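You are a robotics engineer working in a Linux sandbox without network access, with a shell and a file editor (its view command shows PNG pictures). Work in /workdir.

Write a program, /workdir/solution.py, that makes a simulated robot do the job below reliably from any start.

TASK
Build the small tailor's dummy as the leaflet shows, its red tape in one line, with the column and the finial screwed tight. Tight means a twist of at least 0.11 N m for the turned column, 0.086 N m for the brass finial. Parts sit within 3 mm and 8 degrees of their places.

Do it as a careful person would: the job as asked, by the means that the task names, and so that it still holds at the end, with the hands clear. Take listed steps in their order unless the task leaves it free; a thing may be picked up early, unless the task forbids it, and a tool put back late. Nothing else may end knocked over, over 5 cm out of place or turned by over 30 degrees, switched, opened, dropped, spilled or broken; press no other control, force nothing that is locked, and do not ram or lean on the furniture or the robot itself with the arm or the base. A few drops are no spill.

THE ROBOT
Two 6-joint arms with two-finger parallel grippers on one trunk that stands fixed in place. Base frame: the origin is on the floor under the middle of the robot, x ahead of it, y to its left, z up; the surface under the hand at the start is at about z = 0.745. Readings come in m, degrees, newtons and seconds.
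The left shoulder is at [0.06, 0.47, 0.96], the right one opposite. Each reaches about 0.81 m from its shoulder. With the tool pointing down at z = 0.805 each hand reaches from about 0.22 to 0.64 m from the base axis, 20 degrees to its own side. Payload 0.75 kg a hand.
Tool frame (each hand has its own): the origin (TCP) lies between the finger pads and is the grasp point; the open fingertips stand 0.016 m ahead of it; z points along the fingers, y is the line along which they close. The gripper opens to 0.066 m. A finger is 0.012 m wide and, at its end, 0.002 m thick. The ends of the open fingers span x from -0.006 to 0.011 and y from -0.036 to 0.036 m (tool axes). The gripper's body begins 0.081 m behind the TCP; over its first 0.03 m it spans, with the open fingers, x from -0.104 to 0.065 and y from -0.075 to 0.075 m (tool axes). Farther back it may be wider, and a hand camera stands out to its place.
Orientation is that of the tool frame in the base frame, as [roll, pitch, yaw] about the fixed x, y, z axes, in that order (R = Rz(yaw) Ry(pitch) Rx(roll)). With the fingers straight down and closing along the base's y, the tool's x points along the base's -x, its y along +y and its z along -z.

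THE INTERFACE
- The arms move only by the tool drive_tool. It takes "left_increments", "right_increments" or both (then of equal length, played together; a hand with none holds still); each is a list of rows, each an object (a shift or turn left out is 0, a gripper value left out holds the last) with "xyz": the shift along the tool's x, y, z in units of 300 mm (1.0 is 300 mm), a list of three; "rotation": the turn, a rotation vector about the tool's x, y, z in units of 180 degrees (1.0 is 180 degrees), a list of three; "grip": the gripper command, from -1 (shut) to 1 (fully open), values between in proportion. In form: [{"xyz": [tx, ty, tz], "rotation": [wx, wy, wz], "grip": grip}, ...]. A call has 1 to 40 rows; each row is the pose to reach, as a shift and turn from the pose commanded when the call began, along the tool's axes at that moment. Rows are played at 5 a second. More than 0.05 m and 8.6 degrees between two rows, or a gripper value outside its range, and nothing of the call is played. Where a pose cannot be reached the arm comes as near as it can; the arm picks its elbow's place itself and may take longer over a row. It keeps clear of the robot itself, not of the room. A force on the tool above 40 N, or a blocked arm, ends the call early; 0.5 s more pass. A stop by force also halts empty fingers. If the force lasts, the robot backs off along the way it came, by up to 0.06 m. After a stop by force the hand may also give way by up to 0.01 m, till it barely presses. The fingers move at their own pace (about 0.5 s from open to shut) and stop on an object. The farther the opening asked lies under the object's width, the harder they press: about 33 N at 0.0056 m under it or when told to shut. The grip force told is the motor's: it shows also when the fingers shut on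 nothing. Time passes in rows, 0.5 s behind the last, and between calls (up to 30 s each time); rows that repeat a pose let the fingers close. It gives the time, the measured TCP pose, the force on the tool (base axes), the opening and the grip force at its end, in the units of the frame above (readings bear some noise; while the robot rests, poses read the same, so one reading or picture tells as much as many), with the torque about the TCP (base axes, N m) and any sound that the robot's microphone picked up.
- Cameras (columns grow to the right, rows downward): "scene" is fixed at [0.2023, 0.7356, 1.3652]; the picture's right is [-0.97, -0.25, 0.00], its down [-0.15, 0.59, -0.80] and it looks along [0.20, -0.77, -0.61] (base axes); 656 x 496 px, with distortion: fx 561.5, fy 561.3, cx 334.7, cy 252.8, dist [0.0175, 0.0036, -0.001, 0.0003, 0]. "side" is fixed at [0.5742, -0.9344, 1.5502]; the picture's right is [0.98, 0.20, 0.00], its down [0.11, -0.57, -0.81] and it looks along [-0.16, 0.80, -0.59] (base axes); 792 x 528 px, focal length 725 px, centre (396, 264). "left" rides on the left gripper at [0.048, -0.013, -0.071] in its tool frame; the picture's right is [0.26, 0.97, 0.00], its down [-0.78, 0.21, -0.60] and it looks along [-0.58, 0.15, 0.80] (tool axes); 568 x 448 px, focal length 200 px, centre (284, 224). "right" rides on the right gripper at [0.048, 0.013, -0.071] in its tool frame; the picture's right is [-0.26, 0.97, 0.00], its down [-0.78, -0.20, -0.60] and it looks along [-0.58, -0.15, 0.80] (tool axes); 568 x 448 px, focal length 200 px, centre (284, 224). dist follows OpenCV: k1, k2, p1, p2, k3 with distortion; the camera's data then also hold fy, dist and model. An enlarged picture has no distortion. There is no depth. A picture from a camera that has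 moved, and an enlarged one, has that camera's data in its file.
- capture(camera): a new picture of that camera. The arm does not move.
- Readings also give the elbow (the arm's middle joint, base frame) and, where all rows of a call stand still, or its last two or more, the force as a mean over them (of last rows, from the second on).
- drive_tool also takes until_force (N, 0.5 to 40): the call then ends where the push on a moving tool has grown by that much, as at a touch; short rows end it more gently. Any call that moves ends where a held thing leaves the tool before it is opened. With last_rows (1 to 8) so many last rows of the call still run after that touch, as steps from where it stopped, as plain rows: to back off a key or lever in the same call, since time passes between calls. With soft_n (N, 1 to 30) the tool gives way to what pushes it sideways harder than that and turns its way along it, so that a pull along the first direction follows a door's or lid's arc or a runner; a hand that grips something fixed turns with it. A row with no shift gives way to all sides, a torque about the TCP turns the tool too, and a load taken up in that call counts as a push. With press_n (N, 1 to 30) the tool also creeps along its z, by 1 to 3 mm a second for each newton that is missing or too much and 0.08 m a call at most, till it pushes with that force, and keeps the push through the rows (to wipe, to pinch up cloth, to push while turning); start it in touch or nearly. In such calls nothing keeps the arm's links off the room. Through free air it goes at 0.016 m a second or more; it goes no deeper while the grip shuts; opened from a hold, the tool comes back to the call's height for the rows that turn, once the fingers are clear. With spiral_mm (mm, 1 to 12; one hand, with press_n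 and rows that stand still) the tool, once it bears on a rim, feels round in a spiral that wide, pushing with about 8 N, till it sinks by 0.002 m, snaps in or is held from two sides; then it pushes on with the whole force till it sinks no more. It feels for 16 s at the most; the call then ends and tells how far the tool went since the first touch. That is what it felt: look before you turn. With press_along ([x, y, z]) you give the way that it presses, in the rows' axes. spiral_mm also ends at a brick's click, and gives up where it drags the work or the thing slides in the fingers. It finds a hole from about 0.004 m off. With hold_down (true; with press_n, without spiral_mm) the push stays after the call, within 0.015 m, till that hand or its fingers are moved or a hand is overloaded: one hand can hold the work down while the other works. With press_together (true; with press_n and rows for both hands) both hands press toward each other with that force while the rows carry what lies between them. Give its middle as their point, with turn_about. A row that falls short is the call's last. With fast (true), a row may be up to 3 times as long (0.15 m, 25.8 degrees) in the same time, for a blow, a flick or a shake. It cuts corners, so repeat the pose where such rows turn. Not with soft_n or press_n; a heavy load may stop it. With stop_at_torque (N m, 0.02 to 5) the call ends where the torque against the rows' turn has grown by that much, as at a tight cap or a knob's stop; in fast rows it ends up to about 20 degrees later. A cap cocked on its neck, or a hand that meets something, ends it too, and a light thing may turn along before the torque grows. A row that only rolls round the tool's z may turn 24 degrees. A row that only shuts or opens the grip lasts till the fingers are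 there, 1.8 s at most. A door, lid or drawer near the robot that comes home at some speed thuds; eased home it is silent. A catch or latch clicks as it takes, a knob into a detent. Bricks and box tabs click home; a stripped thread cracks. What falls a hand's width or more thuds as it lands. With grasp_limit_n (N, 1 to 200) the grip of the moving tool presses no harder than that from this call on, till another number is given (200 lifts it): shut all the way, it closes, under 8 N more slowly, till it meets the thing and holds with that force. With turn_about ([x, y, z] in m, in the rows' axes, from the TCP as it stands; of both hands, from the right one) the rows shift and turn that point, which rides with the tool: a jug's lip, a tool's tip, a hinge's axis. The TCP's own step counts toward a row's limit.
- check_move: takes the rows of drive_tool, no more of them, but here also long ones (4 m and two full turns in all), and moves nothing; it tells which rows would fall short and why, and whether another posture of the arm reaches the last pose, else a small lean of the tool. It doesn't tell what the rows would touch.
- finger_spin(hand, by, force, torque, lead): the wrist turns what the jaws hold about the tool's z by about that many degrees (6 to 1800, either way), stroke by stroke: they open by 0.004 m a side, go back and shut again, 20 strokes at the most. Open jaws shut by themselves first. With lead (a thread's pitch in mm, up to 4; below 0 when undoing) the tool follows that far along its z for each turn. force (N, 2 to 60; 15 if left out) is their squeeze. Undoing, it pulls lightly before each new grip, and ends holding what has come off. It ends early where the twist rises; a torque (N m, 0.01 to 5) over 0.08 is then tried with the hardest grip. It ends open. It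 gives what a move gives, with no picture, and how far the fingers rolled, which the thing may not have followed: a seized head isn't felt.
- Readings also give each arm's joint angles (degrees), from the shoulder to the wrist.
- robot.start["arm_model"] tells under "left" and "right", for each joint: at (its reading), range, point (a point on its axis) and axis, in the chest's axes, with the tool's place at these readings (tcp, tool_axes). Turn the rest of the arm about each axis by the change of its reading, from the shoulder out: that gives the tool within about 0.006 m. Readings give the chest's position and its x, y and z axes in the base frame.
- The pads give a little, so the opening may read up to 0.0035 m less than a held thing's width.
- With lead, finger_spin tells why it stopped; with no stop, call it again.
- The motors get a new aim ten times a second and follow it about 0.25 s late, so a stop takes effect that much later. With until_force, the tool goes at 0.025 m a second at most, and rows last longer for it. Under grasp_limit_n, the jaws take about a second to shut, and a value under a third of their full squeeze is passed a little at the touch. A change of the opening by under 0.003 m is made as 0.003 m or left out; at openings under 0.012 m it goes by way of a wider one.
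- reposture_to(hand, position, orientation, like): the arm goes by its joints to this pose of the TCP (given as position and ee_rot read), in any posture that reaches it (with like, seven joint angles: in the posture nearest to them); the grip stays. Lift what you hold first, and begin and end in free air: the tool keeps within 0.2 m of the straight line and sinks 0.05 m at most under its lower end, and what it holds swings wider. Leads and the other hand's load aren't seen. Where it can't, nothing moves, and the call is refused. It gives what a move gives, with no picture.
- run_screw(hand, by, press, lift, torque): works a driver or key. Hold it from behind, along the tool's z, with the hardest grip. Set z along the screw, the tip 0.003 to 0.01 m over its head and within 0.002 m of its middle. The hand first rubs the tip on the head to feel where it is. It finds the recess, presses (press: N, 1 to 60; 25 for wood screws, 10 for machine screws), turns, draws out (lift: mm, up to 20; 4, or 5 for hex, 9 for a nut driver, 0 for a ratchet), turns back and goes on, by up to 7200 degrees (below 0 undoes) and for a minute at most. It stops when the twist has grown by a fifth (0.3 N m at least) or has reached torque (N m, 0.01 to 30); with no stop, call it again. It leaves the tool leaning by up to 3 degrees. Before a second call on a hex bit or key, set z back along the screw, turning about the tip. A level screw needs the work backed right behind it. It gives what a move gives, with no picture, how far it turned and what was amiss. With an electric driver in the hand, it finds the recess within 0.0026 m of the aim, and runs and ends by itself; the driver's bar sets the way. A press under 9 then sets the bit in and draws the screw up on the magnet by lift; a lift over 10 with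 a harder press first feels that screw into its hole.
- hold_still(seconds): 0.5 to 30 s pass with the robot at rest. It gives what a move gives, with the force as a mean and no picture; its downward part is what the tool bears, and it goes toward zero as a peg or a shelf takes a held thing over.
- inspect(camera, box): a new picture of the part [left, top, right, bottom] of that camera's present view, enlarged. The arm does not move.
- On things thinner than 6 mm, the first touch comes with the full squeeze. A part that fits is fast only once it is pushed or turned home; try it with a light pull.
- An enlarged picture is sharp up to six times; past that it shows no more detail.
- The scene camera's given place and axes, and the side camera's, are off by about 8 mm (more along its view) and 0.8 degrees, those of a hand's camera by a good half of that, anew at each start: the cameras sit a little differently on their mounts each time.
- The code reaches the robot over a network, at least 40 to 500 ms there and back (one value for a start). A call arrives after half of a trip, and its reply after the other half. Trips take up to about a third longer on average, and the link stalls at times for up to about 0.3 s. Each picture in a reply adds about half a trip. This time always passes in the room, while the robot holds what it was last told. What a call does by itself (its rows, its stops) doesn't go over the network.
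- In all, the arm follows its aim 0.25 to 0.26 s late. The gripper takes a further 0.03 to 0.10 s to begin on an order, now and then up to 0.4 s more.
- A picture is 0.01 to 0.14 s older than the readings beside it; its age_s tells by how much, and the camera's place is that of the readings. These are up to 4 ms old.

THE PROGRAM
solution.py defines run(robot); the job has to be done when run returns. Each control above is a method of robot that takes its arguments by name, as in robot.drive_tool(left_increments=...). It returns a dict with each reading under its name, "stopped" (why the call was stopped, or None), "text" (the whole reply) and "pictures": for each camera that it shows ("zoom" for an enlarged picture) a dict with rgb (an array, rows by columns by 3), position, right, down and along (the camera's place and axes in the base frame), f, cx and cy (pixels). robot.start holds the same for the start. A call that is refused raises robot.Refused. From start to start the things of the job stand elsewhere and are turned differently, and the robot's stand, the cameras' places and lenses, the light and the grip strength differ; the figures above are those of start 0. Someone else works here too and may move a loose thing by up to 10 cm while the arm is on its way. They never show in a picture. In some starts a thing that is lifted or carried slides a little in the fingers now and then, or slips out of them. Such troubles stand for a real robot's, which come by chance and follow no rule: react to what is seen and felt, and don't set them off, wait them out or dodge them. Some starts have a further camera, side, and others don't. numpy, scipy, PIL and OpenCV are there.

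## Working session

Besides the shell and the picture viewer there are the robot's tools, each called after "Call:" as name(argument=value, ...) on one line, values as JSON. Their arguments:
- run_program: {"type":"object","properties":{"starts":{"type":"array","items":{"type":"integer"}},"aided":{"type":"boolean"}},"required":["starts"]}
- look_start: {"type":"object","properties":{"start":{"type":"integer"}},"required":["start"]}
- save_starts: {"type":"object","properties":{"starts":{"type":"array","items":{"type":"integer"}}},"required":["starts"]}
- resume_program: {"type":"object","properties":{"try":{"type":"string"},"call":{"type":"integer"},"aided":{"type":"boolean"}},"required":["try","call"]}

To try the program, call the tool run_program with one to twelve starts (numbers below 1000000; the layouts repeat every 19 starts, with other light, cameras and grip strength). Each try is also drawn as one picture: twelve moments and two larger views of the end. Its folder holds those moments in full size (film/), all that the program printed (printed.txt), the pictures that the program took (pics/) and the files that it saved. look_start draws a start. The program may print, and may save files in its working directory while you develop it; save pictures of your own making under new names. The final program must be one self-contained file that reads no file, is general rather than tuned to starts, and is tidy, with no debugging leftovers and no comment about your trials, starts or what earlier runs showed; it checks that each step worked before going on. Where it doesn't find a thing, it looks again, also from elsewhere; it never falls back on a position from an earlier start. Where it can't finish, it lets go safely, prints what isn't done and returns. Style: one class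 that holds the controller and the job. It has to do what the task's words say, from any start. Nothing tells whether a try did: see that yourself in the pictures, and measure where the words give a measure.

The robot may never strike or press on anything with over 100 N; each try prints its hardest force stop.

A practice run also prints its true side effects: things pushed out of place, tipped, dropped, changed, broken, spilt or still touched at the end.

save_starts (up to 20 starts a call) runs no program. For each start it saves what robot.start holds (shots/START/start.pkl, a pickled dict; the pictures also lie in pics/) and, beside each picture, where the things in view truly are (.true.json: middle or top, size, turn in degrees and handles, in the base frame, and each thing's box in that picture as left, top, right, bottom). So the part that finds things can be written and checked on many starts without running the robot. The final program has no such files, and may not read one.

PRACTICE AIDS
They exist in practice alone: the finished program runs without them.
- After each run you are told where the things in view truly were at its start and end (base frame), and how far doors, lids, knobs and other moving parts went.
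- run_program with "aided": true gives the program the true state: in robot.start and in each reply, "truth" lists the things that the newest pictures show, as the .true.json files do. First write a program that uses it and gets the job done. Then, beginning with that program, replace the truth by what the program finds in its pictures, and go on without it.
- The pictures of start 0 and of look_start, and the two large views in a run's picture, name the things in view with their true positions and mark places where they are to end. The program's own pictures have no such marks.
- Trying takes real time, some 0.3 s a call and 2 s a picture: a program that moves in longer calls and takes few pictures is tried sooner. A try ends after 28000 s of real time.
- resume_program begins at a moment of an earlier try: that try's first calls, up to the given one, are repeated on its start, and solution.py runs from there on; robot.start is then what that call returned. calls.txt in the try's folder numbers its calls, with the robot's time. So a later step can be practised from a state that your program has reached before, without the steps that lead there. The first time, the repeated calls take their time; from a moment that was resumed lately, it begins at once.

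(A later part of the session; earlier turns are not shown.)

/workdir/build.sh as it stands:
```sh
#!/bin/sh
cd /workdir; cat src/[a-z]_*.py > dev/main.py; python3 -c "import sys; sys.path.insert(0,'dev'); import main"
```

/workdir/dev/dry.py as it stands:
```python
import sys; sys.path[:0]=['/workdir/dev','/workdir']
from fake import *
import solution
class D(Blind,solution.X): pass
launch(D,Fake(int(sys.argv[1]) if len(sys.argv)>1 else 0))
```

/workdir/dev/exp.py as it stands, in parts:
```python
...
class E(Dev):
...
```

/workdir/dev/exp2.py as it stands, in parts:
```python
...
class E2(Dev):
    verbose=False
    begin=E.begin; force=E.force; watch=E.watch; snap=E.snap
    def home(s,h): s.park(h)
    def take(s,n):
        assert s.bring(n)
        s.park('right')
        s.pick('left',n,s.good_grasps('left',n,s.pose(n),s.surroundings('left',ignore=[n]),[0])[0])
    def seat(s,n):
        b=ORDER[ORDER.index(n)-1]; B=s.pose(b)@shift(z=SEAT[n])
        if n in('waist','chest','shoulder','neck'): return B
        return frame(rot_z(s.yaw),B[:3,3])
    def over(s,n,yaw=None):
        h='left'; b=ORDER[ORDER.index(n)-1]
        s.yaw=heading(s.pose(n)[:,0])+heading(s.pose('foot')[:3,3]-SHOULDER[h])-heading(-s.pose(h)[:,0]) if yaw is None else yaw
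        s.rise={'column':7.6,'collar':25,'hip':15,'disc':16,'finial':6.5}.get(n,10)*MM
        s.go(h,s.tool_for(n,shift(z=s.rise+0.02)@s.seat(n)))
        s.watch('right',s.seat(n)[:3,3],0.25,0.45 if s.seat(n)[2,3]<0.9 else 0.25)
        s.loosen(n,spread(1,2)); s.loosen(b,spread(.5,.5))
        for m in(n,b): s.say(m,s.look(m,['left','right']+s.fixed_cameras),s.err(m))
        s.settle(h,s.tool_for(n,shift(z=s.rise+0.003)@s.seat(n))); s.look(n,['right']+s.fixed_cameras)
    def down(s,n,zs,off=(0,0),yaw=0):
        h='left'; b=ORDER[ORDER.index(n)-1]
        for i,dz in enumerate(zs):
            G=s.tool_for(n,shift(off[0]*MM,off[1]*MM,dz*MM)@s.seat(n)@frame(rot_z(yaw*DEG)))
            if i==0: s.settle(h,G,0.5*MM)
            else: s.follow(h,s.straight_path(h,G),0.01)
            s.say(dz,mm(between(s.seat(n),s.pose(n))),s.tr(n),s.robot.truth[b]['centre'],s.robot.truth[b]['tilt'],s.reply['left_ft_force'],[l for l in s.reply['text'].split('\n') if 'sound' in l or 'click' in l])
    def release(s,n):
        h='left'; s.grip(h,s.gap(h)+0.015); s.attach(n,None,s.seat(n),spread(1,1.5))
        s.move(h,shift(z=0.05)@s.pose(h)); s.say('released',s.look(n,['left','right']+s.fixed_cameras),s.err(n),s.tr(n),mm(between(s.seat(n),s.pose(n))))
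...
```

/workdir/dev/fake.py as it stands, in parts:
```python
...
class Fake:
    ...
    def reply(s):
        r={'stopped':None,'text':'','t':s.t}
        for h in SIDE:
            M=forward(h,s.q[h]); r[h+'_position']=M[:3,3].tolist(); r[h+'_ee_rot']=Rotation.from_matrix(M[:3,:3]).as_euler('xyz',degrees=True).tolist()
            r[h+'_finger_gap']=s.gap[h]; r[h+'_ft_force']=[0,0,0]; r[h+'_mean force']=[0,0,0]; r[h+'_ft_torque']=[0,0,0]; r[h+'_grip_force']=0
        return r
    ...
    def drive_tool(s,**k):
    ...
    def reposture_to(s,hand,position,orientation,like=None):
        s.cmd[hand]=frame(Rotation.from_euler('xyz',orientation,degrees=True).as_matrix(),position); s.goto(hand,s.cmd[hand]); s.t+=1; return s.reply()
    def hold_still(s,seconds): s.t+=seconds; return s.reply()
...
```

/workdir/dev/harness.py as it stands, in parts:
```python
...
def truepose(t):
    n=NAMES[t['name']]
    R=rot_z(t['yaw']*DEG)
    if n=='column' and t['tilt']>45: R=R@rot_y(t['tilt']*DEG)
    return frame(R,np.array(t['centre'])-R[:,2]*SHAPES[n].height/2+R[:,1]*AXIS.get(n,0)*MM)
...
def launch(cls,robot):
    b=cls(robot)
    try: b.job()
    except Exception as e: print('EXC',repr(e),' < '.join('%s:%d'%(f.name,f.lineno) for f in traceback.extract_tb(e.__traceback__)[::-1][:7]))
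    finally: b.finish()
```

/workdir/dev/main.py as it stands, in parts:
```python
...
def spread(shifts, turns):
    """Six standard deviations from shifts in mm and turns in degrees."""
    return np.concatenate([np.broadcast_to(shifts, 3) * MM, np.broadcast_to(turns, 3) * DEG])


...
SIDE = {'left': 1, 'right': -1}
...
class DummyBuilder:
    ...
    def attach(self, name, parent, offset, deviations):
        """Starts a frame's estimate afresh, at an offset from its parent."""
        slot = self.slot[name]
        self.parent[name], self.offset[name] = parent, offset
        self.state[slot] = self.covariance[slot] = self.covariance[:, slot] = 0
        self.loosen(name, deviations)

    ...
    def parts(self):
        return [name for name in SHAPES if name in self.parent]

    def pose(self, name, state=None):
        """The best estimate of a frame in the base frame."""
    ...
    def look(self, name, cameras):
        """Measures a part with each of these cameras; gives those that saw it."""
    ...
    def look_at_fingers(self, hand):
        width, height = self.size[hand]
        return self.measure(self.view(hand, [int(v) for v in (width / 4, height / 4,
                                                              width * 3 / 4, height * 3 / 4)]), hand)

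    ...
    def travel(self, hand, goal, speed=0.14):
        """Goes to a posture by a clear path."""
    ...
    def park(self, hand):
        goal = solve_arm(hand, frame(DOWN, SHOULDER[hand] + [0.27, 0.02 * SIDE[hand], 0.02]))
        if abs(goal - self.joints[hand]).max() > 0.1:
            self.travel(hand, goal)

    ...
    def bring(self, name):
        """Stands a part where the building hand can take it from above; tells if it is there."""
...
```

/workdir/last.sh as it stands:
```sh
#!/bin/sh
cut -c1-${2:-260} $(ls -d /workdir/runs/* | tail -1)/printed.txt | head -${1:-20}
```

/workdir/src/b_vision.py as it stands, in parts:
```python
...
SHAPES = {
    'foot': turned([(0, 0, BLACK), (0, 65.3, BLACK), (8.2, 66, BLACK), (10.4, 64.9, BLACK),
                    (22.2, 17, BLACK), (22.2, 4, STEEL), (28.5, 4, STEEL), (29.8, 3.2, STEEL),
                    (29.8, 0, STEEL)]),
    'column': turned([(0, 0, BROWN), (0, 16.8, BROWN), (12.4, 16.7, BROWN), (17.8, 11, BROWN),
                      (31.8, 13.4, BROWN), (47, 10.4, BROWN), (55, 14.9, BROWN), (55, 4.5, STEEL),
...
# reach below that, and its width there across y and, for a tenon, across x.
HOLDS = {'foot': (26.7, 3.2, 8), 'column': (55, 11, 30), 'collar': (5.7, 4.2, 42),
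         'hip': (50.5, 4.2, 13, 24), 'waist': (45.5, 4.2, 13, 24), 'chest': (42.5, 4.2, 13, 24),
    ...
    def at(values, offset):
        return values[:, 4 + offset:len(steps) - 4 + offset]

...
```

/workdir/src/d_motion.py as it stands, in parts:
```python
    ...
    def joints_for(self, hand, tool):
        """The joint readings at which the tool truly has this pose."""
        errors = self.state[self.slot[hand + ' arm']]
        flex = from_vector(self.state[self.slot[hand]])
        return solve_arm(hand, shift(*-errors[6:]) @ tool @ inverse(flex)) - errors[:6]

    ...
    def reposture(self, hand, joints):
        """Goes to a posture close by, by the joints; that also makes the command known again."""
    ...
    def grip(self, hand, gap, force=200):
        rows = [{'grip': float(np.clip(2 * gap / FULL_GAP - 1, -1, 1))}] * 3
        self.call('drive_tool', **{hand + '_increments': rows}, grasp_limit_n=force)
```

Call:
run_program(starts=[0], aided=true)

```text
start 0: the program ran to its end; ended at 321 s after 179 calls; force stops 0; side effects: df column is still touched; picture: runs/019_start0/film.png
truly, at the start (base frame, m): dummy foot middle [0.315, 0.116, 0.76], turned -161.0 degrees; brass collar middle [0.348, -0.06, 0.75], turned -157.0 degrees; hip block middle [0.524, 0.104, 0.772], turned 91.0 degrees; waist block middle [0.582, 0.282, 0.77], turned 42.0 degrees; chest block middle [0.441, -0.068, 0.768], turned -179.0 degrees; shoulder block middle [0.437, 0.257, 0.771], turned -163.0 degrees; neck block middle [0.587, -0.198, 0.764], turned 20.0 degrees; neck disc middle [0.331, 0.334, 0.75], turned 170.0 degrees; turned column middle [0.331, -0.236, 0.761], turned 11.0 degrees; brass finial middle [0.448, 0.018, 0.759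], turned -146.0 degrees
truly, at the end (base frame, m): dummy foot middle [0.313, 0.119, 0.76], turned -163.0 degrees; brass collar middle [0.348, -0.06, 0.75], turned -157.0 degrees; hip block middle [0.524, 0.104, 0.772], turned 91.0 degrees; waist block middle [0.582, 0.282, 0.77], turned 42.0 degrees; chest block middle [0.441, -0.068, 0.768], turned -179.0 degrees; shoulder block middle [0.437, 0.257, 0.771], turned -163.0 degrees; neck block middle [0.587, -0.198, 0.764], turned 20.0 degrees; neck disc middle [0.331, 0.334, 0.75], turned 170.0 degrees; turned column middle [0.313, 0.119, 0.809], turned 23.0 degrees; brass finial middle [0.448, 0.018, 0.759], turned -146.0 degrees; leaflet middle [0.744, 0.104, 0.878], turned -91.0 degrees
lumn [0.25, 0.0, 0.785] yaw -85.0 tilt 0
[86 t128] gripped column 0.026 0 column [0.248, -0.001, 0.787] yaw -85.0 tilt 3
[90 t130] lifted ['scene'] 0.026 [-0.2  0.1 -1.6  0.  -0.7] column [0.249, -0.002, 0.817] yaw -85.0 tilt 4
watch [ 66.01  26.15 130.22  -1.12 -38.99   0.05]
[99 t143] column ['right', 'scene', 'side'] [ 0.4  0.4 -0.6  0.  -0.4]
[103 t143] foot ['left', 'scene', 'side'] [0.  0.5 0.1 0.  0. ]
[111 t158] 10 [ 0.3  0.3 10.   0.1 -0.   0.2] column [0.315, 0.117, 0.818] yaw -72.0 tilt 0 [0.315, 0.116, 0.76] 0 [0.4, -1.2, -0.8] []
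[112 t160] 7 [ 0.5 -0.5  8.  -0.1 -0.1 -0.1] column [0.315, 0.117, 0.816] yaw -72.0 tilt 0 [0.315, 0.116, 0.76] 0 [1.0, -0.1, 0.4] []
[113 t161] 4.5 [-0.1  0.6  4.4  0.2 -0.1  0. ] column [0.314, 0.116, 0.813] yaw -71.0 tilt 0 [0.314, 0.116, 0.76] 0 [0.4, -0.7, 1.6] []
[123 t190] 0 None [  52.83   26.55   98.25    3.42   55.61 -149.77] column [0.314, 0.117, 0.812] yaw -9.0 tilt 0 foot [0.314, 0.117, 0.76] yaw -162.0 tilt 0 [-0.19, 0.02, 0.09] [1.3, -1.0, 0.1]
[135 t227] 1 None [  52.9    26.52   98.57    3.1    55.23 -149.35] column [0.313, 0.118, 0.811] yaw 53.0 tilt 0 foot [0.313, 0.118, 0.76] yaw -163.0 tilt 0 [-0.47, 0.04, 0.09] [0.1, 0.7, -1.7]
[144 t260] 2 None [  52.77   26.84   98.52    3.36   55.3  -149.52] column [0.313, 0.119, 0.81] yaw 114.0 tilt 0 foot [0.313, 0.119, 0.76] yaw -163.0 tilt 0 [-0.06, -0.05, 0.07] [2.1, -3.0, -1.5]
[150 t282] 3 stopped in row 10 (left hand): the torque grew by the amount asked; the commanded pose is now the measured one [53.43 26.79 98.46  3.27 55.98 88.45] column [0.313, 0.119, 0.809] yaw 51.0 tilt 0 foot [0.313, 0.119, 0.76] yaw -163.0 tilt 0 [-0.04, 0.0, -0.07] [-0.4, 1.3, 0.7]
[153 t286] 0 86.9 86.6 50.0 -163.0 [0.11, 0.0, 0.08] []
[155 t289] 1 85.0 84.6 48.0 -163.0 [0.07, 0.01, 0.06] []
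[157 t292] 2 83.1 82.6 46.0 -163.0 [0.02, -0.02, 0.07] []
[159 t294] 3 80.9 80.6 44.0 -163.0 [0.04, 0.0, 0.03] []
[161 t297] 4 79.2 78.6 42.0 -163.0 [0.0, 0.0, 0.06] []
[163 t300] 5 77.2 76.6 40.0 -163.0 [0.05, -0.07, 0.05] []
[165 t302] 6 75.0 74.6 38.0 -163.0 [0.04, -0.03, 0.05] []
[167 t305] 7 72.7 72.6 35.0 -163.0 [0.04, -0.06, 0.05] []
[169 t308] 8 71.4 70.6 34.0 -163.0 [0.01, 0.06, 0.09] []
[171 t310] 9 69.0 68.6 31.0 -163.0 [-0.02, -0.07, 0.05] []
[173 t313] 10 66.9 66.6 29.0 -163.0 [-0.12, -0.05, 0.04] []
[175 t316] 11 65.6 64.6 27.0 -163.0 [-0.15, 0.03, 0.08] []
[177 t318] 12 63.0 62.6 25.0 -163.0 [0.0, -0.03, 0.08] []
[179 t321] 13 61.1 60.6 23.0 -163.0 [-0.04, -0.05, 0.04] []
```

```bash
cd /workdir; ./last.sh 14
```

```text
[53 t74] gripped column 0.0086 30 column [0.331, -0.237, 0.761] yaw -12.0 tilt 93
[57 t76] lifted ['right', 'side'] 0.0086 [-0.9  0.6 -0.9 24.1  0.1] column [0.33, -0.238, 0.79] yaw -13.0 tilt 94
[69 t96] put ['scene'] [-0.3  0.3 -0.   0.   0. ] column [0.25, 0.0, 0.785] yaw -85.0 tilt 0
[86 t128] gripped column 0.026 0 column [0.248, -0.001, 0.787] yaw -85.0 tilt 3
[90 t130] lifted ['scene'] 0.026 [-0.2  0.1 -1.6  0.  -0.7] column [0.249, -0.002, 0.817] yaw -85.0 tilt 4
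watch [ 66.01  26.15 130.22  -1.12 -38.99   0.05]
[99 t143] column ['right', 'scene', 'side'] [ 0.4  0.4 -0.6  0.  -0.4]
[103 t143] foot ['left', 'scene', 'side'] [0.  0.5 0.1 0.  0. ]
[111 t158] 10 [ 0.3  0.3 10.   0.1 -0.   0.2] column [0.315, 0.117, 0.818] yaw -72.0 tilt 0 [0.315, 0.116, 0.76] 0 [0.4, -1.2, -0.8] []
[112 t160] 7 [ 0.5 -0.5  8.  -0.1 -0.1 -0.1] column [0.315, 0.117, 0.816] yaw -72.0 tilt 0 [0.315, 0.116, 0.76] 0 [1.0, -0.1, 0.4] []
[113 t161] 4.5 [-0.1  0.6  4.4  0.2 -0.1  0. ] column [0.314, 0.116, 0.813] yaw -71.0 tilt 0 [0.314, 0.116, 0.76] 0 [0.4, -0.7, 1.6] []
[123 t190] 0 None [  52.83   26.55   98.25    3.42   55.61 -149.77] column [0.314, 0.117, 0.812] yaw -9.0 tilt 0 foot [0.314, 0.117, 0.76] yaw -162.0 tilt 0 [-0.19, 0.02, 0.09] [1.3, -1.0, 0.1]
[135 t227] 1 None [  52.9    26.52   98.57    3.1    55.23 -149.35] column [0.313, 0.118, 0.811] yaw 53.0 tilt 0 foot [0.313, 0.118, 0.76] yaw -163.0 tilt 0 [-0.47, 0.04, 0.09] [0.1, 0.7, -1.7]
[144 t260] 2 None [  52.77   26.84   98.52    3.36   55.3  -149.52] column [0.313, 0.119, 0.81] yaw 114.0 tilt 0 foot [0.313, 0.119, 0.76] yaw -163.0 tilt 0 [-0.06, -0.05, 0.07] [2.1, -3.0, -1.5]
```

```bash
cd /workdir; cp solution.py dev/exp_col2.py; cat > solution.py <<'E'
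import numpy as np
def run(robot):
    def tr(r,n): return [t for t in r['truth'] if n in t['name']][0]
    def go(a,step=8,grip=None,dz=0,**o):
        k=int(np.ceil(abs(a)/step)) or 3
        rows=[{'rotation':[0,0,a*i/k/180],'xyz':[0,0,dz*i/k/300]} for i in range(1,k+1)]
        if grip is not None: rows=[dict(r,grip=grip) for r in rows]
        return robot.drive_tool(left_increments=rows,**o)
    def show(tag,r):
        print(tag,r['stopped'] and r['stopped'][:50],r['left_joint angles'][6],tr(r,'column')['yaw'],tr(r,'column')['centre'][2],tr(r,'foot')['yaw'],r['left_ft_torque'][2],r['left_finger_gap'],[k for k in r if not k.startswith(('left','right','chest')) and k not in('t','text','stopped','truth','pictures')])
    r=go(200,dz=0.7,stop_at_torque=0.08); show('a',r)
    go(0,grip=0.3); r=go(-290,step=20); show('back',r); go(0,grip=-1)
    r=go(290,step=4*2,dz=0.7,stop_at_torque=0.08); show('b',r)
    for i in range(12):
        r=go(1,step=.5); show(i,r)
    for i in range(10):
        r=go(-1,step=.5); show(i,r)
E
```

```text
(no output)
```

Call:
resume_program(try="019_start0", call=179, aided=true)

```text
start 0: the program ran to its end; ended at 372 s after 27 calls; force stops 0; side effects: df column is still touched; picture: runs/020_start0/film.png
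truly, at the start (base frame, m): dummy foot middle [0.315, 0.116, 0.76], turned -161.0 degrees; brass collar middle [0.348, -0.06, 0.75], turned -157.0 degrees; hip block middle [0.524, 0.104, 0.772], turned 91.0 degrees; waist block middle [0.582, 0.282, 0.77], turned 42.0 degrees; chest block middle [0.441, -0.068, 0.768], turned -179.0 degrees; shoulder block middle [0.437, 0.257, 0.771], turned -163.0 degrees; neck block middle [0.587, -0.198, 0.764], turned 20.0 degrees; neck disc middle [0.331, 0.334, 0.75], turned 170.0 degrees; turned column middle [0.331, -0.236, 0.761], turned 11.0 degrees; brass finial middle [0.448, 0.018, 0.759], turned -146.0 degrees
truly, at the end (base frame, m): dummy foot middle [0.31, 0.116, 0.76], turned -160.0 degrees; brass collar middle [0.348, -0.06, 0.75], turned -157.0 degrees; hip block middle [0.524, 0.104, 0.772], turned 91.0 degrees; waist block middle [0.582, 0.282, 0.77], turned 42.0 degrees; chest block middle [0.441, -0.068, 0.768], turned -179.0 degrees; shoulder block middle [0.437, 0.257, 0.771], turned -163.0 degrees; neck block middle [0.587, -0.198, 0.764], turned 20.0 degrees; neck disc middle [0.331, 0.334, 0.75], turned 170.0 degrees; turned column middle [0.31, 0.116, 0.808], turned -59.0 degrees; brass finial middle [0.448, 0.018, 0.759], turned -146.0 degrees; leaflet middle [0.744, 0.104, 0.878], turned -91.0 degrees
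a None -138.7 -177.0 0.808 -162.0 0.04 0.026 []
back None 150.0 -177.0 0.808 -162.0 -0.02 0.0432 []
b stopped in row 31 (left hand): the torque grew by  -87.0 -56.0 0.808 -160.0 -0.14 0.026 ['stopped in row 31 (left hand)']
0 None -87.1 -56.0 0.808 -160.0 0.11 0.026 []
1 None -87.8 -57.0 0.808 -160.0 0.13 0.026 []
2 None -88.5 -57.0 0.808 -160.0 0.2 0.026 []
3 None -89.8 -59.0 0.808 -160.0 0.15 0.026 []
4 None -90.8 -60.0 0.808 -160.0 0.21 0.026 []
5 None -92.2 -61.0 0.808 -160.0 0.16 0.026 []
6 None -92.2 -61.0 0.808 -160.0 0.24 0.026 []
7 None -93.5 -62.0 0.808 -160.0 0.24 0.026 []
8 None -94.5 -63.0 0.808 -160.0 0.28 0.026 []
9 None -95.8 -64.0 0.808 -160.0 0.21 0.026 []
10 None -96.1 -65.0 0.808 -160.0 0.26 0.026 []
11 None -97.8 -67.0 0.808 -160.0 0.21 0.026 []
0 None -97.8 -67.0 0.808 -160.0 0.14 0.026 []
1 None -97.3 -66.0 0.808 -160.0 -0.21 0.026 []
2 None -96.5 -65.0 0.808 -160.0 -0.22 0.026 []
3 None -95.2 -64.0 0.808 -160.0 -0.23 0.026 []
4 None -94.4 -64.0 0.808 -160.0 -0.21 0.026 []
5 None -93.2 -63.0 0.808 -160.0 -0.19 0.026 []
6 None -92.3 -62.0 0.808 -160.0 -0.23 0.026 []
7 None -91.4 -61.0 0.808 -160.0 -0.1 0.026 []
8 None -90.4 -60.0 0.808 -160.0 -0.2 0.026 []
9 None -89.3 -59.0 0.808 -160.0 -0.17 0.026 []
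```

```bash
cd /workdir; python3 - <<'E'
s=open('solution.py').read()
a=s.index("    r=go(200")
s=s[:a]+"""    for i in range(16):
        r=go(3.5,step=.5); show(i,r)
"""
open('solution.py','w').write(s)
E
tail -2 runs/020_start0/calls.txt
```

```text
205 370.8 s drive_tool
206 372.0 s drive_tool
```

Call:
resume_program(try="020_start0", call=196, aided=true)

```text
start 0: the program ran to its end; ended at 396 s after 16 calls; force stops 0; side effects: df column is still touched; picture: runs/021_start0/film.png
truly, at the start (base frame, m): dummy foot middle [0.315, 0.116, 0.76], turned -161.0 degrees; brass collar middle [0.348, -0.06, 0.75], turned -157.0 degrees; hip block middle [0.524, 0.104, 0.772], turned 91.0 degrees; waist block middle [0.582, 0.282, 0.77], turned 42.0 degrees; chest block middle [0.441, -0.068, 0.768], turned -179.0 degrees; shoulder block middle [0.437, 0.257, 0.771], turned -163.0 degrees; neck block middle [0.587, -0.198, 0.764], turned 20.0 degrees; neck disc middle [0.331, 0.334, 0.75], turned 170.0 degrees; turned column middle [0.331, -0.236, 0.761], turned 11.0 degrees; brass finial middle [0.448, 0.018, 0.759], turned -146.0 degrees
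truly, at the end (base frame, m): dummy foot middle [0.312, 0.12, 0.76], turned 174.0 degrees; brass collar middle [0.348, -0.06, 0.75], turned -157.0 degrees; hip block middle [0.524, 0.104, 0.772], turned 91.0 degrees; waist block middle [0.582, 0.282, 0.77], turned 42.0 degrees; chest block middle [0.441, -0.068, 0.768], turned -179.0 degrees; shoulder block middle [0.437, 0.257, 0.771], turned -163.0 degrees; neck block middle [0.587, -0.198, 0.764], turned 20.0 degrees; neck disc middle [0.331, 0.334, 0.75], turned 170.0 degrees; turned column middle [0.312, 0.12, 0.808], turned -97.0 degrees; brass finial middle [0.448, 0.018, 0.759], turned -146.0 degrees; leaflet middle [0.744, 0.104, 0.878], turned -91.0 degrees
0 None -101.0 -70.0 0.808 -160.0 0.25 0.026 []
1 None -103.4 -72.0 0.808 -161.0 0.75 0.026 []
2 None -107.1 -75.0 0.808 -164.0 0.54 0.026 []
3 None -111.8 -78.0 0.808 -168.0 0.13 0.0257 []
4 None -114.9 -80.0 0.808 -170.0 0.41 0.025 []
5 None -118.4 -81.0 0.808 -170.0 0.41 0.0252 []
6 None -121.5 -81.0 0.808 -171.0 0.36 0.0252 []
7 None -125.9 -82.0 0.808 -172.0 0.16 0.0252 []
8 None -128.9 -84.0 0.808 -173.0 0.29 0.0252 []
9 None -132.0 -84.0 0.808 -174.0 0.35 0.025 []
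10 None -135.2 -85.0 0.808 -174.0 0.55 0.025 []
11 None -139.7 -87.0 0.808 -177.0 0.31 0.025 []
12 None -142.5 -89.0 0.808 -178.0 0.56 0.0252 []
13 None -146.1 -91.0 0.808 179.0 0.53 0.0252 []
14 None -150.3 -94.0 0.808 177.0 0.27 0.025 []
15 None -153.7 -97.0 0.808 174.0 0.22 0.025 []
```

```bash
cd /workdir; python3 - <<'E'
s=open('src/b_vision.py').read()
s=s.replace("'column': (55, 11, 30)","'column': (55, 7, 30)")
open('src/b_vision.py','w').write(s)
s=open('dev/exp2.py').read()
s=s.replace("    def home(s,h): s.park(h)\n","""    def home(s,h): s.park(h)
    def go(s,h,M): s.travel(h,s.joints_for(h,M))
    def reseed(s):
        for n in SHAPES:
            t=s.robot.truth.get(n)
            if t is not None: s.attach(n,None,truepose(t),spread((1,1,.1 if t['centre'][2]<.78 else 1),(.3,.3,3)))
    def begin(s):
        for c in s.fixed_cameras: s.robot.capture(camera=c)
        s.reseed()
        for h in SIDE:
            s.reposture(h,s.joints[h]); s.park(h)
            s.grip(h,0.02); s.look_at_fingers(h)
            s.grip(h,0.066); s.look_at_fingers(h)
        for c in s.fixed_cameras: s.robot.capture(camera=c)
        s.reseed()
        for n in s.parts()[::2]: s.look(n,s.fixed_cameras)
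        for h in SIDE:
            for az,r,z,tilt,roll in [(0.5,0.42,0.97,0.3,1.2),(0.3,0.36,0.95,0,-1.2)]:
                M=at(h,az+0.4*(h=='right'),r,z,tilt,roll); s.go(h,M)
                for n in sorted(s.parts(),key=lambda n:np.linalg.norm(s.pose(n)[:2,3]-M[:2,3]))[:3]: s.look(n,[h])
            s.home(h)
""").replace("begin=E.begin; ","")
s=s.replace("s.robot.truth[b]['centre'],s.robot.truth[b]['tilt'],s.reply['left_ft_force'],[l for l in s.reply['text'].split('\\n') if 'sound' in l or 'click' in l]","s.robot.truth[b]['tilt'],s.reply['left_ft_force'],[k for k in s.reply if not k.startswith(('left','right','chest')) and k not in('t','text','stopped','truth','pictures')]")
s+='''
def resumed(robot):
    """a start dict with pictures, for resume_program"""
    st=dict(robot.hold_still(seconds=0.5)); st['pictures']={}
    for c in('scene','side','left','right'):
        try: st['pictures'][c]=robot.capture(camera=c)['pictures'][c]
        except robot.Refused: pass
    robot.start=st; return robot
'''
open('dev/exp2.py','w').write(s)
E
./build.sh; cat > solution.py <<'E'
import sys; sys.path.insert(0,'/workdir/dev')
from exp2 import *
class X(E2):
    def job(s):
        s.begin()
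        for n in ['chest','neck','finial','hip','collar']: s.say('bring',n,s.bring(n))
        n='collar'; s.take(n); s.over(n); s.down(n,[28,24,20,12,4,0,-2]); s.release(n)
        n='hip'; s.take(n); s.over(n,0.5); s.down(n,[18,14,10,6,2,-1,-3]); s.release(n)
        for n in ['waist','chest','shoulder','neck']:
            s.take(n); s.over(n); s.down(n,[13,9,5,2,-1,-3]); s.release(n)
        n='disc'; s.take(n); s.over(n); s.down(n,[19,15,11,6,2,-1]); s.release(n)
        n='finial'; s.take(n); s.over(n); s.down(n,[9.5,6,4,2])
def run(robot):
    robot.drive_tool(left_increments=[{'grip':0.5}]*3+[{'xyz':[0,0,-i/15]} for i in range(1,8)])
    robot.reposture_to(hand='left',position=[0.33,0.49,1.02],orientation=[180,0,180],like=[0,-15,0,115,0,80,0])
    robot.reposture_to(hand='right',position=[0.33,-0.49,1.02],orientation=[180,0,180],like=[0,-15,0,115,0,80,0])
    launch(X,resumed(robot))
E
cd /tmp; time python3 /workdir/dev/dry.py 0 | cut -c1-120 | grep -E 'EXC|bring|put|travel'; tail -1 /workdir/runs/021_start0/calls.txt
```

```text
EXC AttributeError("'Fake' object has no attribute 'capture'") __getattr__:20 < begin:12 < job:5 < launch:53
212 395.7 s drive_tool
real	0m0.452s
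user	0m0.573s
sys	0m0.046s
```

```bash
cd /workdir; sed -i 's/^    def hold_still(s,seconds).*/&\n    def capture(s,camera): return s.reply()/' dev/fake.py; cd /tmp; time python3 /workdir/dev/dry.py 0 | cut -c1-120 | grep -E 'EXC|bring|put|travel|watch'
```

```text
[43 t72] put ['left', 'scene', 'side'] [-190.8   50.6    0.5   -5.6    0. ] chest [0.441, -0.068, 0.768] yaw -179.0 tilt
[43 t72] bring chest True
[61 t102] put ['right', 'scene', 'side'] [-157.  298.    0.   37.    0.] neck [0.587, -0.198, 0.764] yaw 20.0 tilt 0
[79 t134] put ['left', 'scene', 'side'] [-157.  358.    0.  -60.    0.] neck [0.587, -0.198, 0.764] yaw 20.0 tilt 0
[79 t134] bring neck True
[92 t154] put ['left', 'scene', 'side'] [-118.   222.     0.5    0.     0. ] finial [0.448, 0.018, 0.759] yaw -146.0 til
[92 t154] bring finial True
[92 t154] bring hip True
[107 t177] put ['left', 'scene', 'side'] [-98. 280.   0.   0.   0.] collar [0.348, -0.06, 0.75] yaw -157.0 tilt 0
[107 t177] bring collar True
watch [  39.66   48.37  181.7     0.   -114.29    0.  ]
EXC Refused('row too long [-19.9  -4.8 -47.4   1.8  -7.3  -0. ]') drive_tool:30 < g:22 < call:721 < play:854 < follow:88
real	0m2.836s
user	0m2.943s
sys	0m0.067s
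```

Call:
resume_program(try="021_start0", call=212, aided=true)

```text
start 0: the program ran to its end; ended at 1261 s after 605 calls; force stops 0; side effects: df finial is still touched; picture: runs/022_start0/film.png
truly, at the start (base frame, m): dummy foot middle [0.315, 0.116, 0.76], turned -161.0 degrees; brass collar middle [0.348, -0.06, 0.75], turned -157.0 degrees; hip block middle [0.524, 0.104, 0.772], turned 91.0 degrees; waist block middle [0.582, 0.282, 0.77], turned 42.0 degrees; chest block middle [0.441, -0.068, 0.768], turned -179.0 degrees; shoulder block middle [0.437, 0.257, 0.771], turned -163.0 degrees; neck block middle [0.587, -0.198, 0.764], turned 20.0 degrees; neck disc middle [0.331, 0.334, 0.75], turned 170.0 degrees; turned column middle [0.331, -0.236, 0.761], turned 11.0 degrees; brass finial middle [0.448, 0.018, 0.759], turned -146.0 degrees
truly, at the end (base frame, m): dummy foot middle [0.312, 0.12, 0.76], turned 174.0 degrees; brass collar middle [0.312, 0.12, 0.827], turned -142.0 degrees; hip block middle [0.312, 0.12, 0.86], turned 28.0 degrees; waist block middle [0.313, 0.12, 0.902], turned 28.0 degrees; chest block middle [0.315, 0.116, 0.94], turned 28.0 degrees; shoulder block middle [0.314, 0.117, 0.98], turned 28.0 degrees; neck block middle [0.313, 0.118, 1.016], turned 28.0 degrees; neck disc middle [0.313, 0.118, 1.024], turned 154.0 degrees; turned column middle [0.312, 0.12, 0.808], turned -97.0 degrees; brass finial middle [0.313, 0.118, 1.049], turned -153.0 degrees
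, 5.8] []
[491 t1111] 2 [-0.   0.1  2.7 -0.2 -0.   0. ] neck [0.313, 0.119, 1.019] yaw 27.0 tilt 0 0 [-0.3, -0.1, 0.7] []
[492 t1112] -1 [ 0.  -0.6 -0.  -0.1 -0.   0. ] neck [0.313, 0.119, 1.016] yaw 27.0 tilt 0 0 [-0.1, -0.2, 4.4] []
[493 t1114] -3 [ 0.3 -1.  -0.  -0.2 -0.   0. ] neck [0.314, 0.118, 1.016] yaw 27.0 tilt 0 0 [0.8, 0.0, 5.2] []
[499 t1118] released ['scene', 'side'] [ 0.3  0.2 -0.1  1.   0.2] neck [0.313, 0.119, 1.016] yaw 27.0 tilt 0 [ 0.1 -0.5 -0.   0.2 -0.   0.1]
[513 t1146] gripped disc 0.0302 0 disc [0.332, 0.334, 0.75] yaw 171.0 tilt 0
[517 t1148] lifted ['left'] 0.0302 [-0.5  0.5 -0.4  0.   1.2] disc [0.333, 0.334, 0.781] yaw 171.0 tilt 0
watch [ 65.82  -6.45 127.22  -4.54 -14.5    3.44]
[527 t1165] disc ['left', 'side'] [ 0.8  1.  -0.4  0.  -1.3]
[531 t1165] neck ['scene', 'side'] [ 0.3  0.2 -0.   1.   0.2]
[541 t1182] 19 [ 0.4 -0.2 19.1 -0.1 -0.2  0. ] disc [0.313, 0.119, 1.043] yaw 139.0 tilt 1 0 [-2.1, 2.1, -1.9] []
[542 t1184] 15 [ 0.3 -0.2 15.2  0.   0.2  0. ] disc [0.313, 0.119, 1.039] yaw 140.0 tilt 1 0 [2.4, -2.3, 1.7] []
[543 t1186] 11 [ 0.1  0.1 10.2 -0.   0.1 -0. ] disc [0.313, 0.119, 1.035] yaw 140.0 tilt 1 0 [-0.3, 0.0, 1.0] []
[544 t1188] 6 [ 0.1 -0.1  3.5 -0.1 -0.2  0. ] disc [0.313, 0.119, 1.028] yaw 140.0 tilt 1 0 [-0.5, 0.9, 0.3] []
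[545 t1189] 2 [ 0.5 -0.4  1.4 -0.1  0.1 -0.1] disc [0.313, 0.119, 1.026] yaw 140.0 tilt 1 0 [1.6, -1.9, 1.1] []
[546 t1191] -1 [ 0.1  0.1 -0.2  0.   0.2  0. ] disc [0.313, 0.119, 1.024] yaw 140.0 tilt 0 0 [0.2, -1.4, 4.6] []
[552 t1195] released ['left', 'right', 'scene', 'side'] [ 0.1  0.4 -0.3  0.   0.4] disc [0.313, 0.119, 1.024] yaw 140.0 tilt 0 [ 0.3  0.  -0.  -0.4  0.  -0. ]
[566 t1220] gripped finial 0.0237 0 finial [0.331, 0.24, 0.76] yaw -143.0 tilt 0
[570 t1223] lifted ['side'] 0.0237 [ 0.2  0.1 -0.3  0.   0.6] finial [0.332, 0.24, 0.791] yaw -143.0 tilt 0
watch [ 65.86  -7.43 126.21  -5.01 -12.55   3.95]
[580 t1238] finial [] [ 0.6  1.3  1.4  0.  -0.9]
[584 t1238] disc ['left', 'scene', 'side'] [ 0.1  0.4 -0.3  0.   0.1]
[594 t1256] 9.5 [ 0.  -0.5  9.2 -0.2 -0.   0.1] finial [0.313, 0.119, 1.051] yaw -153.0 tilt 1 1 [2.0, -2.2, -0.3] []
[595 t1257] 6 [ 0.7  0.1  7.   0.  -0.2  0. ] finial [0.312, 0.118, 1.049] yaw -153.0 tilt 1 1 [0.9, -2.2, 2.4] []
[596 t1259] 4 [ 0.8  0.   7.   0.2 -0.2  0. ] finial [0.312, 0.118, 1.049] yaw -153.0 tilt 1 1 [1.7, -3.3, 3.5] []
[597 t1261] 2 [ 0.6  0.6  6.6  0.7 -0.1  0.1] finial [0.313, 0.118, 1.049] yaw -153.0 tilt 1 1 [0.2, -0.7, 7.7] []
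```

```bash
cd /workdir; ./last.sh 70 170
```

```text
[64 t496] gripped chest 0.0229 -42 chest [0.442, -0.068, 0.769] yaw -179.0 tilt 0
[68 t498] lifted ['left', 'scene', 'side'] 0.0229 [ 0.2  0.1 -0.7 -0.3  0.7] chest [0.442, -0.068, 0.797] yaw -179.0 tilt 0
[80 t514] put ['left', 'scene', 'side'] [ 0.5 -0.3  0.5 -0.5  0. ] chest [0.251, -0.016, 0.768] yaw 176.0 tilt 0
[80 t514] bring chest True
[94 t540] gripped neck 0.027 -30 neck [0.588, -0.198, 0.764] yaw 20.0 tilt 0
[98 t542] lifted ['right'] 0.027 [-0.5  0.5 -1.3  0.2  0.6] neck [0.588, -0.199, 0.794] yaw 20.0 tilt 0
[111 t560] put ['right', 'side'] [-0.5 -0.4  0.   1.1  0. ] neck [0.43, 0.081, 0.764] yaw 56.0 tilt 0
[127 t589] gripped neck 0.0273 0 neck [0.429, 0.08, 0.764] yaw 56.0 tilt 0
[131 t591] lifted ['left', 'scene'] 0.0273 [-0.4 -0.1 -0.2  1.4  0.4] neck [0.43, 0.08, 0.795] yaw 56.0 tilt 0
[143 t608] put ['left', 'scene', 'side'] [-0.1 -0.4 -0.  -0.6  0.1] neck [0.431, 0.16, 0.764] yaw 139.0 tilt 0
[143 t608] bring neck True
[153 t623] gripped finial 0.0234 -15 finial [0.449, 0.019, 0.76] yaw -147.0 tilt 0
[157 t625] lifted [] 0.0234 [-1.2  0.7 -1.2  0.   0.3] finial [0.449, 0.018, 0.79] yaw -147.0 tilt 0
[169 t642] put ['left', 'scene', 'side'] [-0.4 -0.5  0.5  0.   0. ] finial [0.331, 0.24, 0.759] yaw -143.0 tilt 0
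[169 t642] bring finial True
[169 t642] bring hip True
[180 t660] gripped collar 0.0426 -15 collar [0.348, -0.06, 0.75] yaw -157.0 tilt 0
[184 t662] lifted ['left', 'scene', 'side'] 0.0426 [ 0.2 -0.3  0.5  0.   1.9] collar [0.348, -0.06, 0.779] yaw -156.0 tilt 0
[197 t680] put ['left', 'scene', 'side'] [-0.1 -0.9  0.1  0.   0.1] collar [0.409, 0.341, 0.75] yaw -110.0 tilt 0
[197 t680] bring collar True
[207 t695] gripped collar 0.0424 0 collar [0.409, 0.34, 0.75] yaw -110.0 tilt 0
[211 t697] lifted ['left'] 0.0424 [ 0.4 -0.   0.2  0.   1.5] collar [0.41, 0.34, 0.78] yaw -110.0 tilt 0
watch [ 66.22  15.41 130.14  -2.3  -27.95   1.32]
[220 t711] collar ['left', 'scene'] [-0.4  0.   1.8  0.  -1.1]
[224 t711] column ['scene', 'side'] [ 0.  -0.4 -0.9  0.   0.1]
[236 t732] 28 [-0.3  0.5 28.   0.1  0.1  0. ] collar [0.312, 0.12, 0.854] yaw -141.0 tilt 2 0 [-0.5, 0.2, -0.9] []
[237 t734] 24 [ 0.2  0.1 24.4  0.  -0.   0.1] collar [0.312, 0.12, 0.85] yaw -141.0 tilt 2 0 [0.2, 0.3, -0.1] []
[238 t736] 20 [-0.2 -0.1 20.6  0.1  0.  -0.1] collar [0.312, 0.12, 0.846] yaw -141.0 tilt 2 0 [0.4, -0.9, 0.2] []
[239 t738] 12 [ 0.5  0.1 11.9 -0.1 -0.  -0. ] collar [0.312, 0.12, 0.838] yaw -141.0 tilt 2 0 [0.4, 0.0, 0.3] []
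[240 t740] 4 [-0.1  0.1  5.1  0.1  0.1 -0.1] collar [0.312, 0.12, 0.831] yaw -141.0 tilt 2 0 [0.2, -0.5, -1.3] []
[241 t742] 0 [-0.2  0.3  1.5 -0.   0.1 -0. ] collar [0.312, 0.12, 0.827] yaw -141.0 tilt 1 0 [-0.4, -0.5, 6.3] []
[242 t744] -2 [-0.2  0.5  1.3 -0.   0.  -0. ] collar [0.312, 0.12, 0.827] yaw -141.0 tilt 1 0 [-0.4, 1.5, 7.4] []
[248 t748] released ['left', 'scene'] [ 0.6 -0.8  0.8  0.   1.7] collar [0.312, 0.12, 0.827] yaw -141.0 tilt 0 [-0.3  0.6  0.7 -1.4  0.9  0. ]
[266 t782] gripped hip 0.0122 0 hip [0.525, 0.104, 0.773] yaw 91.0 tilt 1
[270 t784] lifted ['left', 'scene', 'side'] 0.0122 [-0.4  0.1 -0.8  0.4 -0.4] hip [0.528, 0.102, 0.808] yaw 91.0 tilt 1
watch [ 66.11  13.65 130.04  -2.49 -26.08   1.49]
[279 t799] hip ['left', 'right', 'scene', 'side'] [ 0.4 -0.1 -0.5  0.1  0.1]
[283 t799] collar ['scene', 'side'] [ 0.5 -0.9  0.6  0.   1.3]
[289 t810] 18 [-0.4 -0.2 17.7 -0.   0.1  0.1] hip [0.312, 0.119, 0.878] yaw 29.0 tilt 0 0 [0.9, -2.5, -0.8] []
[290 t812] 14 [ 0.4 -0.5 14.6 -0.  -0.   0.1] hip [0.313, 0.119, 0.875] yaw 29.0 tilt 0 0 [0.5, -1.4, -0.3] []
[291 t814] 10 [ 0.3 -0.2 14.  -0.  -0.  -0.2] hip [0.313, 0.119, 0.875] yaw 28.0 tilt 0 0 [1.2, 1.0, 5.9] []
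[292 t816] 6 [ 0.5 -0.2 13.5 -0.  -0.  -0.1] hip [0.312, 0.12, 0.874] yaw 28.0 tilt 0 0 [-2.4, 3.7, 11.5] []
[293 t818] 2 [ 0.1  0.7  2.2  0.2 -0.   0.1] hip [0.312, 0.12, 0.863] yaw 29.0 tilt 0 0 [-0.2, -0.1, 1.6] []
[294 t820] -1 [ 0.2  0.5 -0.9 -0.1 -0.1  0. ] hip [0.312, 0.12, 0.86] yaw 28.0 tilt 0 0 [-0.2, 0.3, 1.7] []
[295 t822] -3 [ 0.2  0.4 -1.  -0.1 -0.1 -0.2] hip [0.312, 0.12, 0.86] yaw 28.0 tilt 0 0 [-1.8, 3.2, 2.8] []
[301 t826] released ['left', 'right', 'scene', 'side'] [ 0.1  0.4 -0.5  0.4  0.1] hip [0.312, 0.12, 0.86] yaw 28.0 tilt 0 [ 0.3  0.4 -0.6 -0.1  0.1 -0.2]
[315 t851] gripped waist 0.012 0 waist [0.581, 0.282, 0.77] yaw 42.0 tilt 0
[319 t853] lifted ['left', 'scene', 'side'] 0.012 [-0.6  0.6 -0.8  0.2  0.1] waist [0.582, 0.282, 0.799] yaw 42.0 tilt 0
watch [ 65.95   6.88 127.81  -3.75 -16.92   2.68]
[329 t869] waist ['right', 'scene', 'side'] [ 0.1 -0.3  0.3 -0.1  0.3]
[333 t869] hip ['left', 'right', 'scene', 'side'] [ 0.1  0.4 -0.5  0.3  0.1]
[340 t882] 13 [ 0.1  0.6 13.3  0.2 -0.1 -0.1] waist [0.312, 0.121, 0.915] yaw 28.0 tilt 0 0 [1.5, -2.0, -1.1] []
[341 t884] 9 [-0.3  0.2  8.9 -0.1 -0.  -0. ] waist [0.312, 0.12, 0.911] yaw 28.0 tilt 0 0 [0.2, -0.3, 3.9] []
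[342 t886] 5 [-0.3  0.2  4.1  0.   0.1 -0.2] waist [0.312, 0.12, 0.906] yaw 28.0 tilt 0 0 [-0.3, -0.1, 0.3] []
[343 t887] 2 [-0.2  0.4  0.8  0.   0.1 -0.1] waist [0.312, 0.12, 0.903] yaw 28.0 tilt 0 0 [0.0, -0.6, 0.5] []
[344 t889] -1 [ 0.3 -0.2 -0.  -0.1 -0.   0.2] waist [0.313, 0.12, 0.902] yaw 28.0 tilt 0 0 [0.7, -0.1, 6.8] []
[345 t890] -3 [ 0.3 -0.8 -0.1 -0.4 -0.1 -0.1] waist [0.313, 0.12, 0.902] yaw 28.0 tilt 0 0 [0.8, 0.3, 9.8] []
[351 t894] released ['left', 'right', 'scene', 'side'] [ 0.5  0.1 -0.  -0.   0.2] waist [0.312, 0.12, 0.902] yaw 28.0 tilt 0 [ 0.1  0.1  0.   0.2  0.1 -0.4]
[365 t919] gripped chest 0.012 0 chest [0.252, -0.016, 0.769] yaw 176.0 tilt 0
[369 t922] lifted ['left', 'scene', 'side'] 0.012 [ 0.  -0.2 -0.7 -0.4  0.4] chest [0.252, -0.016, 0.799] yaw 176.0 tilt 0
watch [ 65.88   8.29 134.56  -2.35 -36.53   1.1 ]
[378 t940] chest ['left', 'right', 'scene', 'side'] [-0.   0.2 -0.5  0.3 -0.1]
[382 t940] waist ['right', 'scene', 'side'] [ 0.6 -0.1  0.   0.   0.2]
[388 t952] 13 [-0.6  0.4 13.   0.1  0.1 -0.2] chest [0.314, 0.117, 0.954] yaw 28.0 tilt 0 0 [1.9, -3.2, -0.3] []
[389 t954] 9 [ 0.6 -0.2  9.5  0.  -0.1 -0.1] chest [0.315, 0.117, 0.95] yaw 28.0 tilt 0 0 [0.7, 0.1, 0.9] []
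[390 t955] 5 [-0.5 -0.4  4.3 -0.2  0.1 -0. ] chest [0.314, 0.116, 0.945] yaw 28.0 tilt 0 0 [0.8, 0.0, 0.4] []
[391 t957] 2 [ 0.5 -0.3  1.6 -0.2 -0.2 -0.1] chest [0.315, 0.117, 0.943] yaw 28.0 tilt 0 0 [0.3, 0.0, 0.2] []
[392 t959] -1 [ 0.3 -0.3 -0.4 -0.2 -0.1 -0. ] chest [0.315, 0.117, 0.941] yaw 28.0 tilt 0 0 [0.2, -0.6, 6.6] []
[393 t960] -3 [ 0.4 -0.4 -0.4 -0.2 -0.1 -0. ] chest [0.315, 0.117, 0.941] yaw 28.0 tilt 0 0 [0.4, 0.1, 9.0] []
[399 t964] released ['left', 'right', 'scene', 'side'] [ 0.4  0.1 -0.5 -0.2  0.1] chest [0.314, 0.117, 0.941] yaw 28.0 tilt 0 [ 0.2 -0.2  0.1 -0.1 -0.  -0.2]
```

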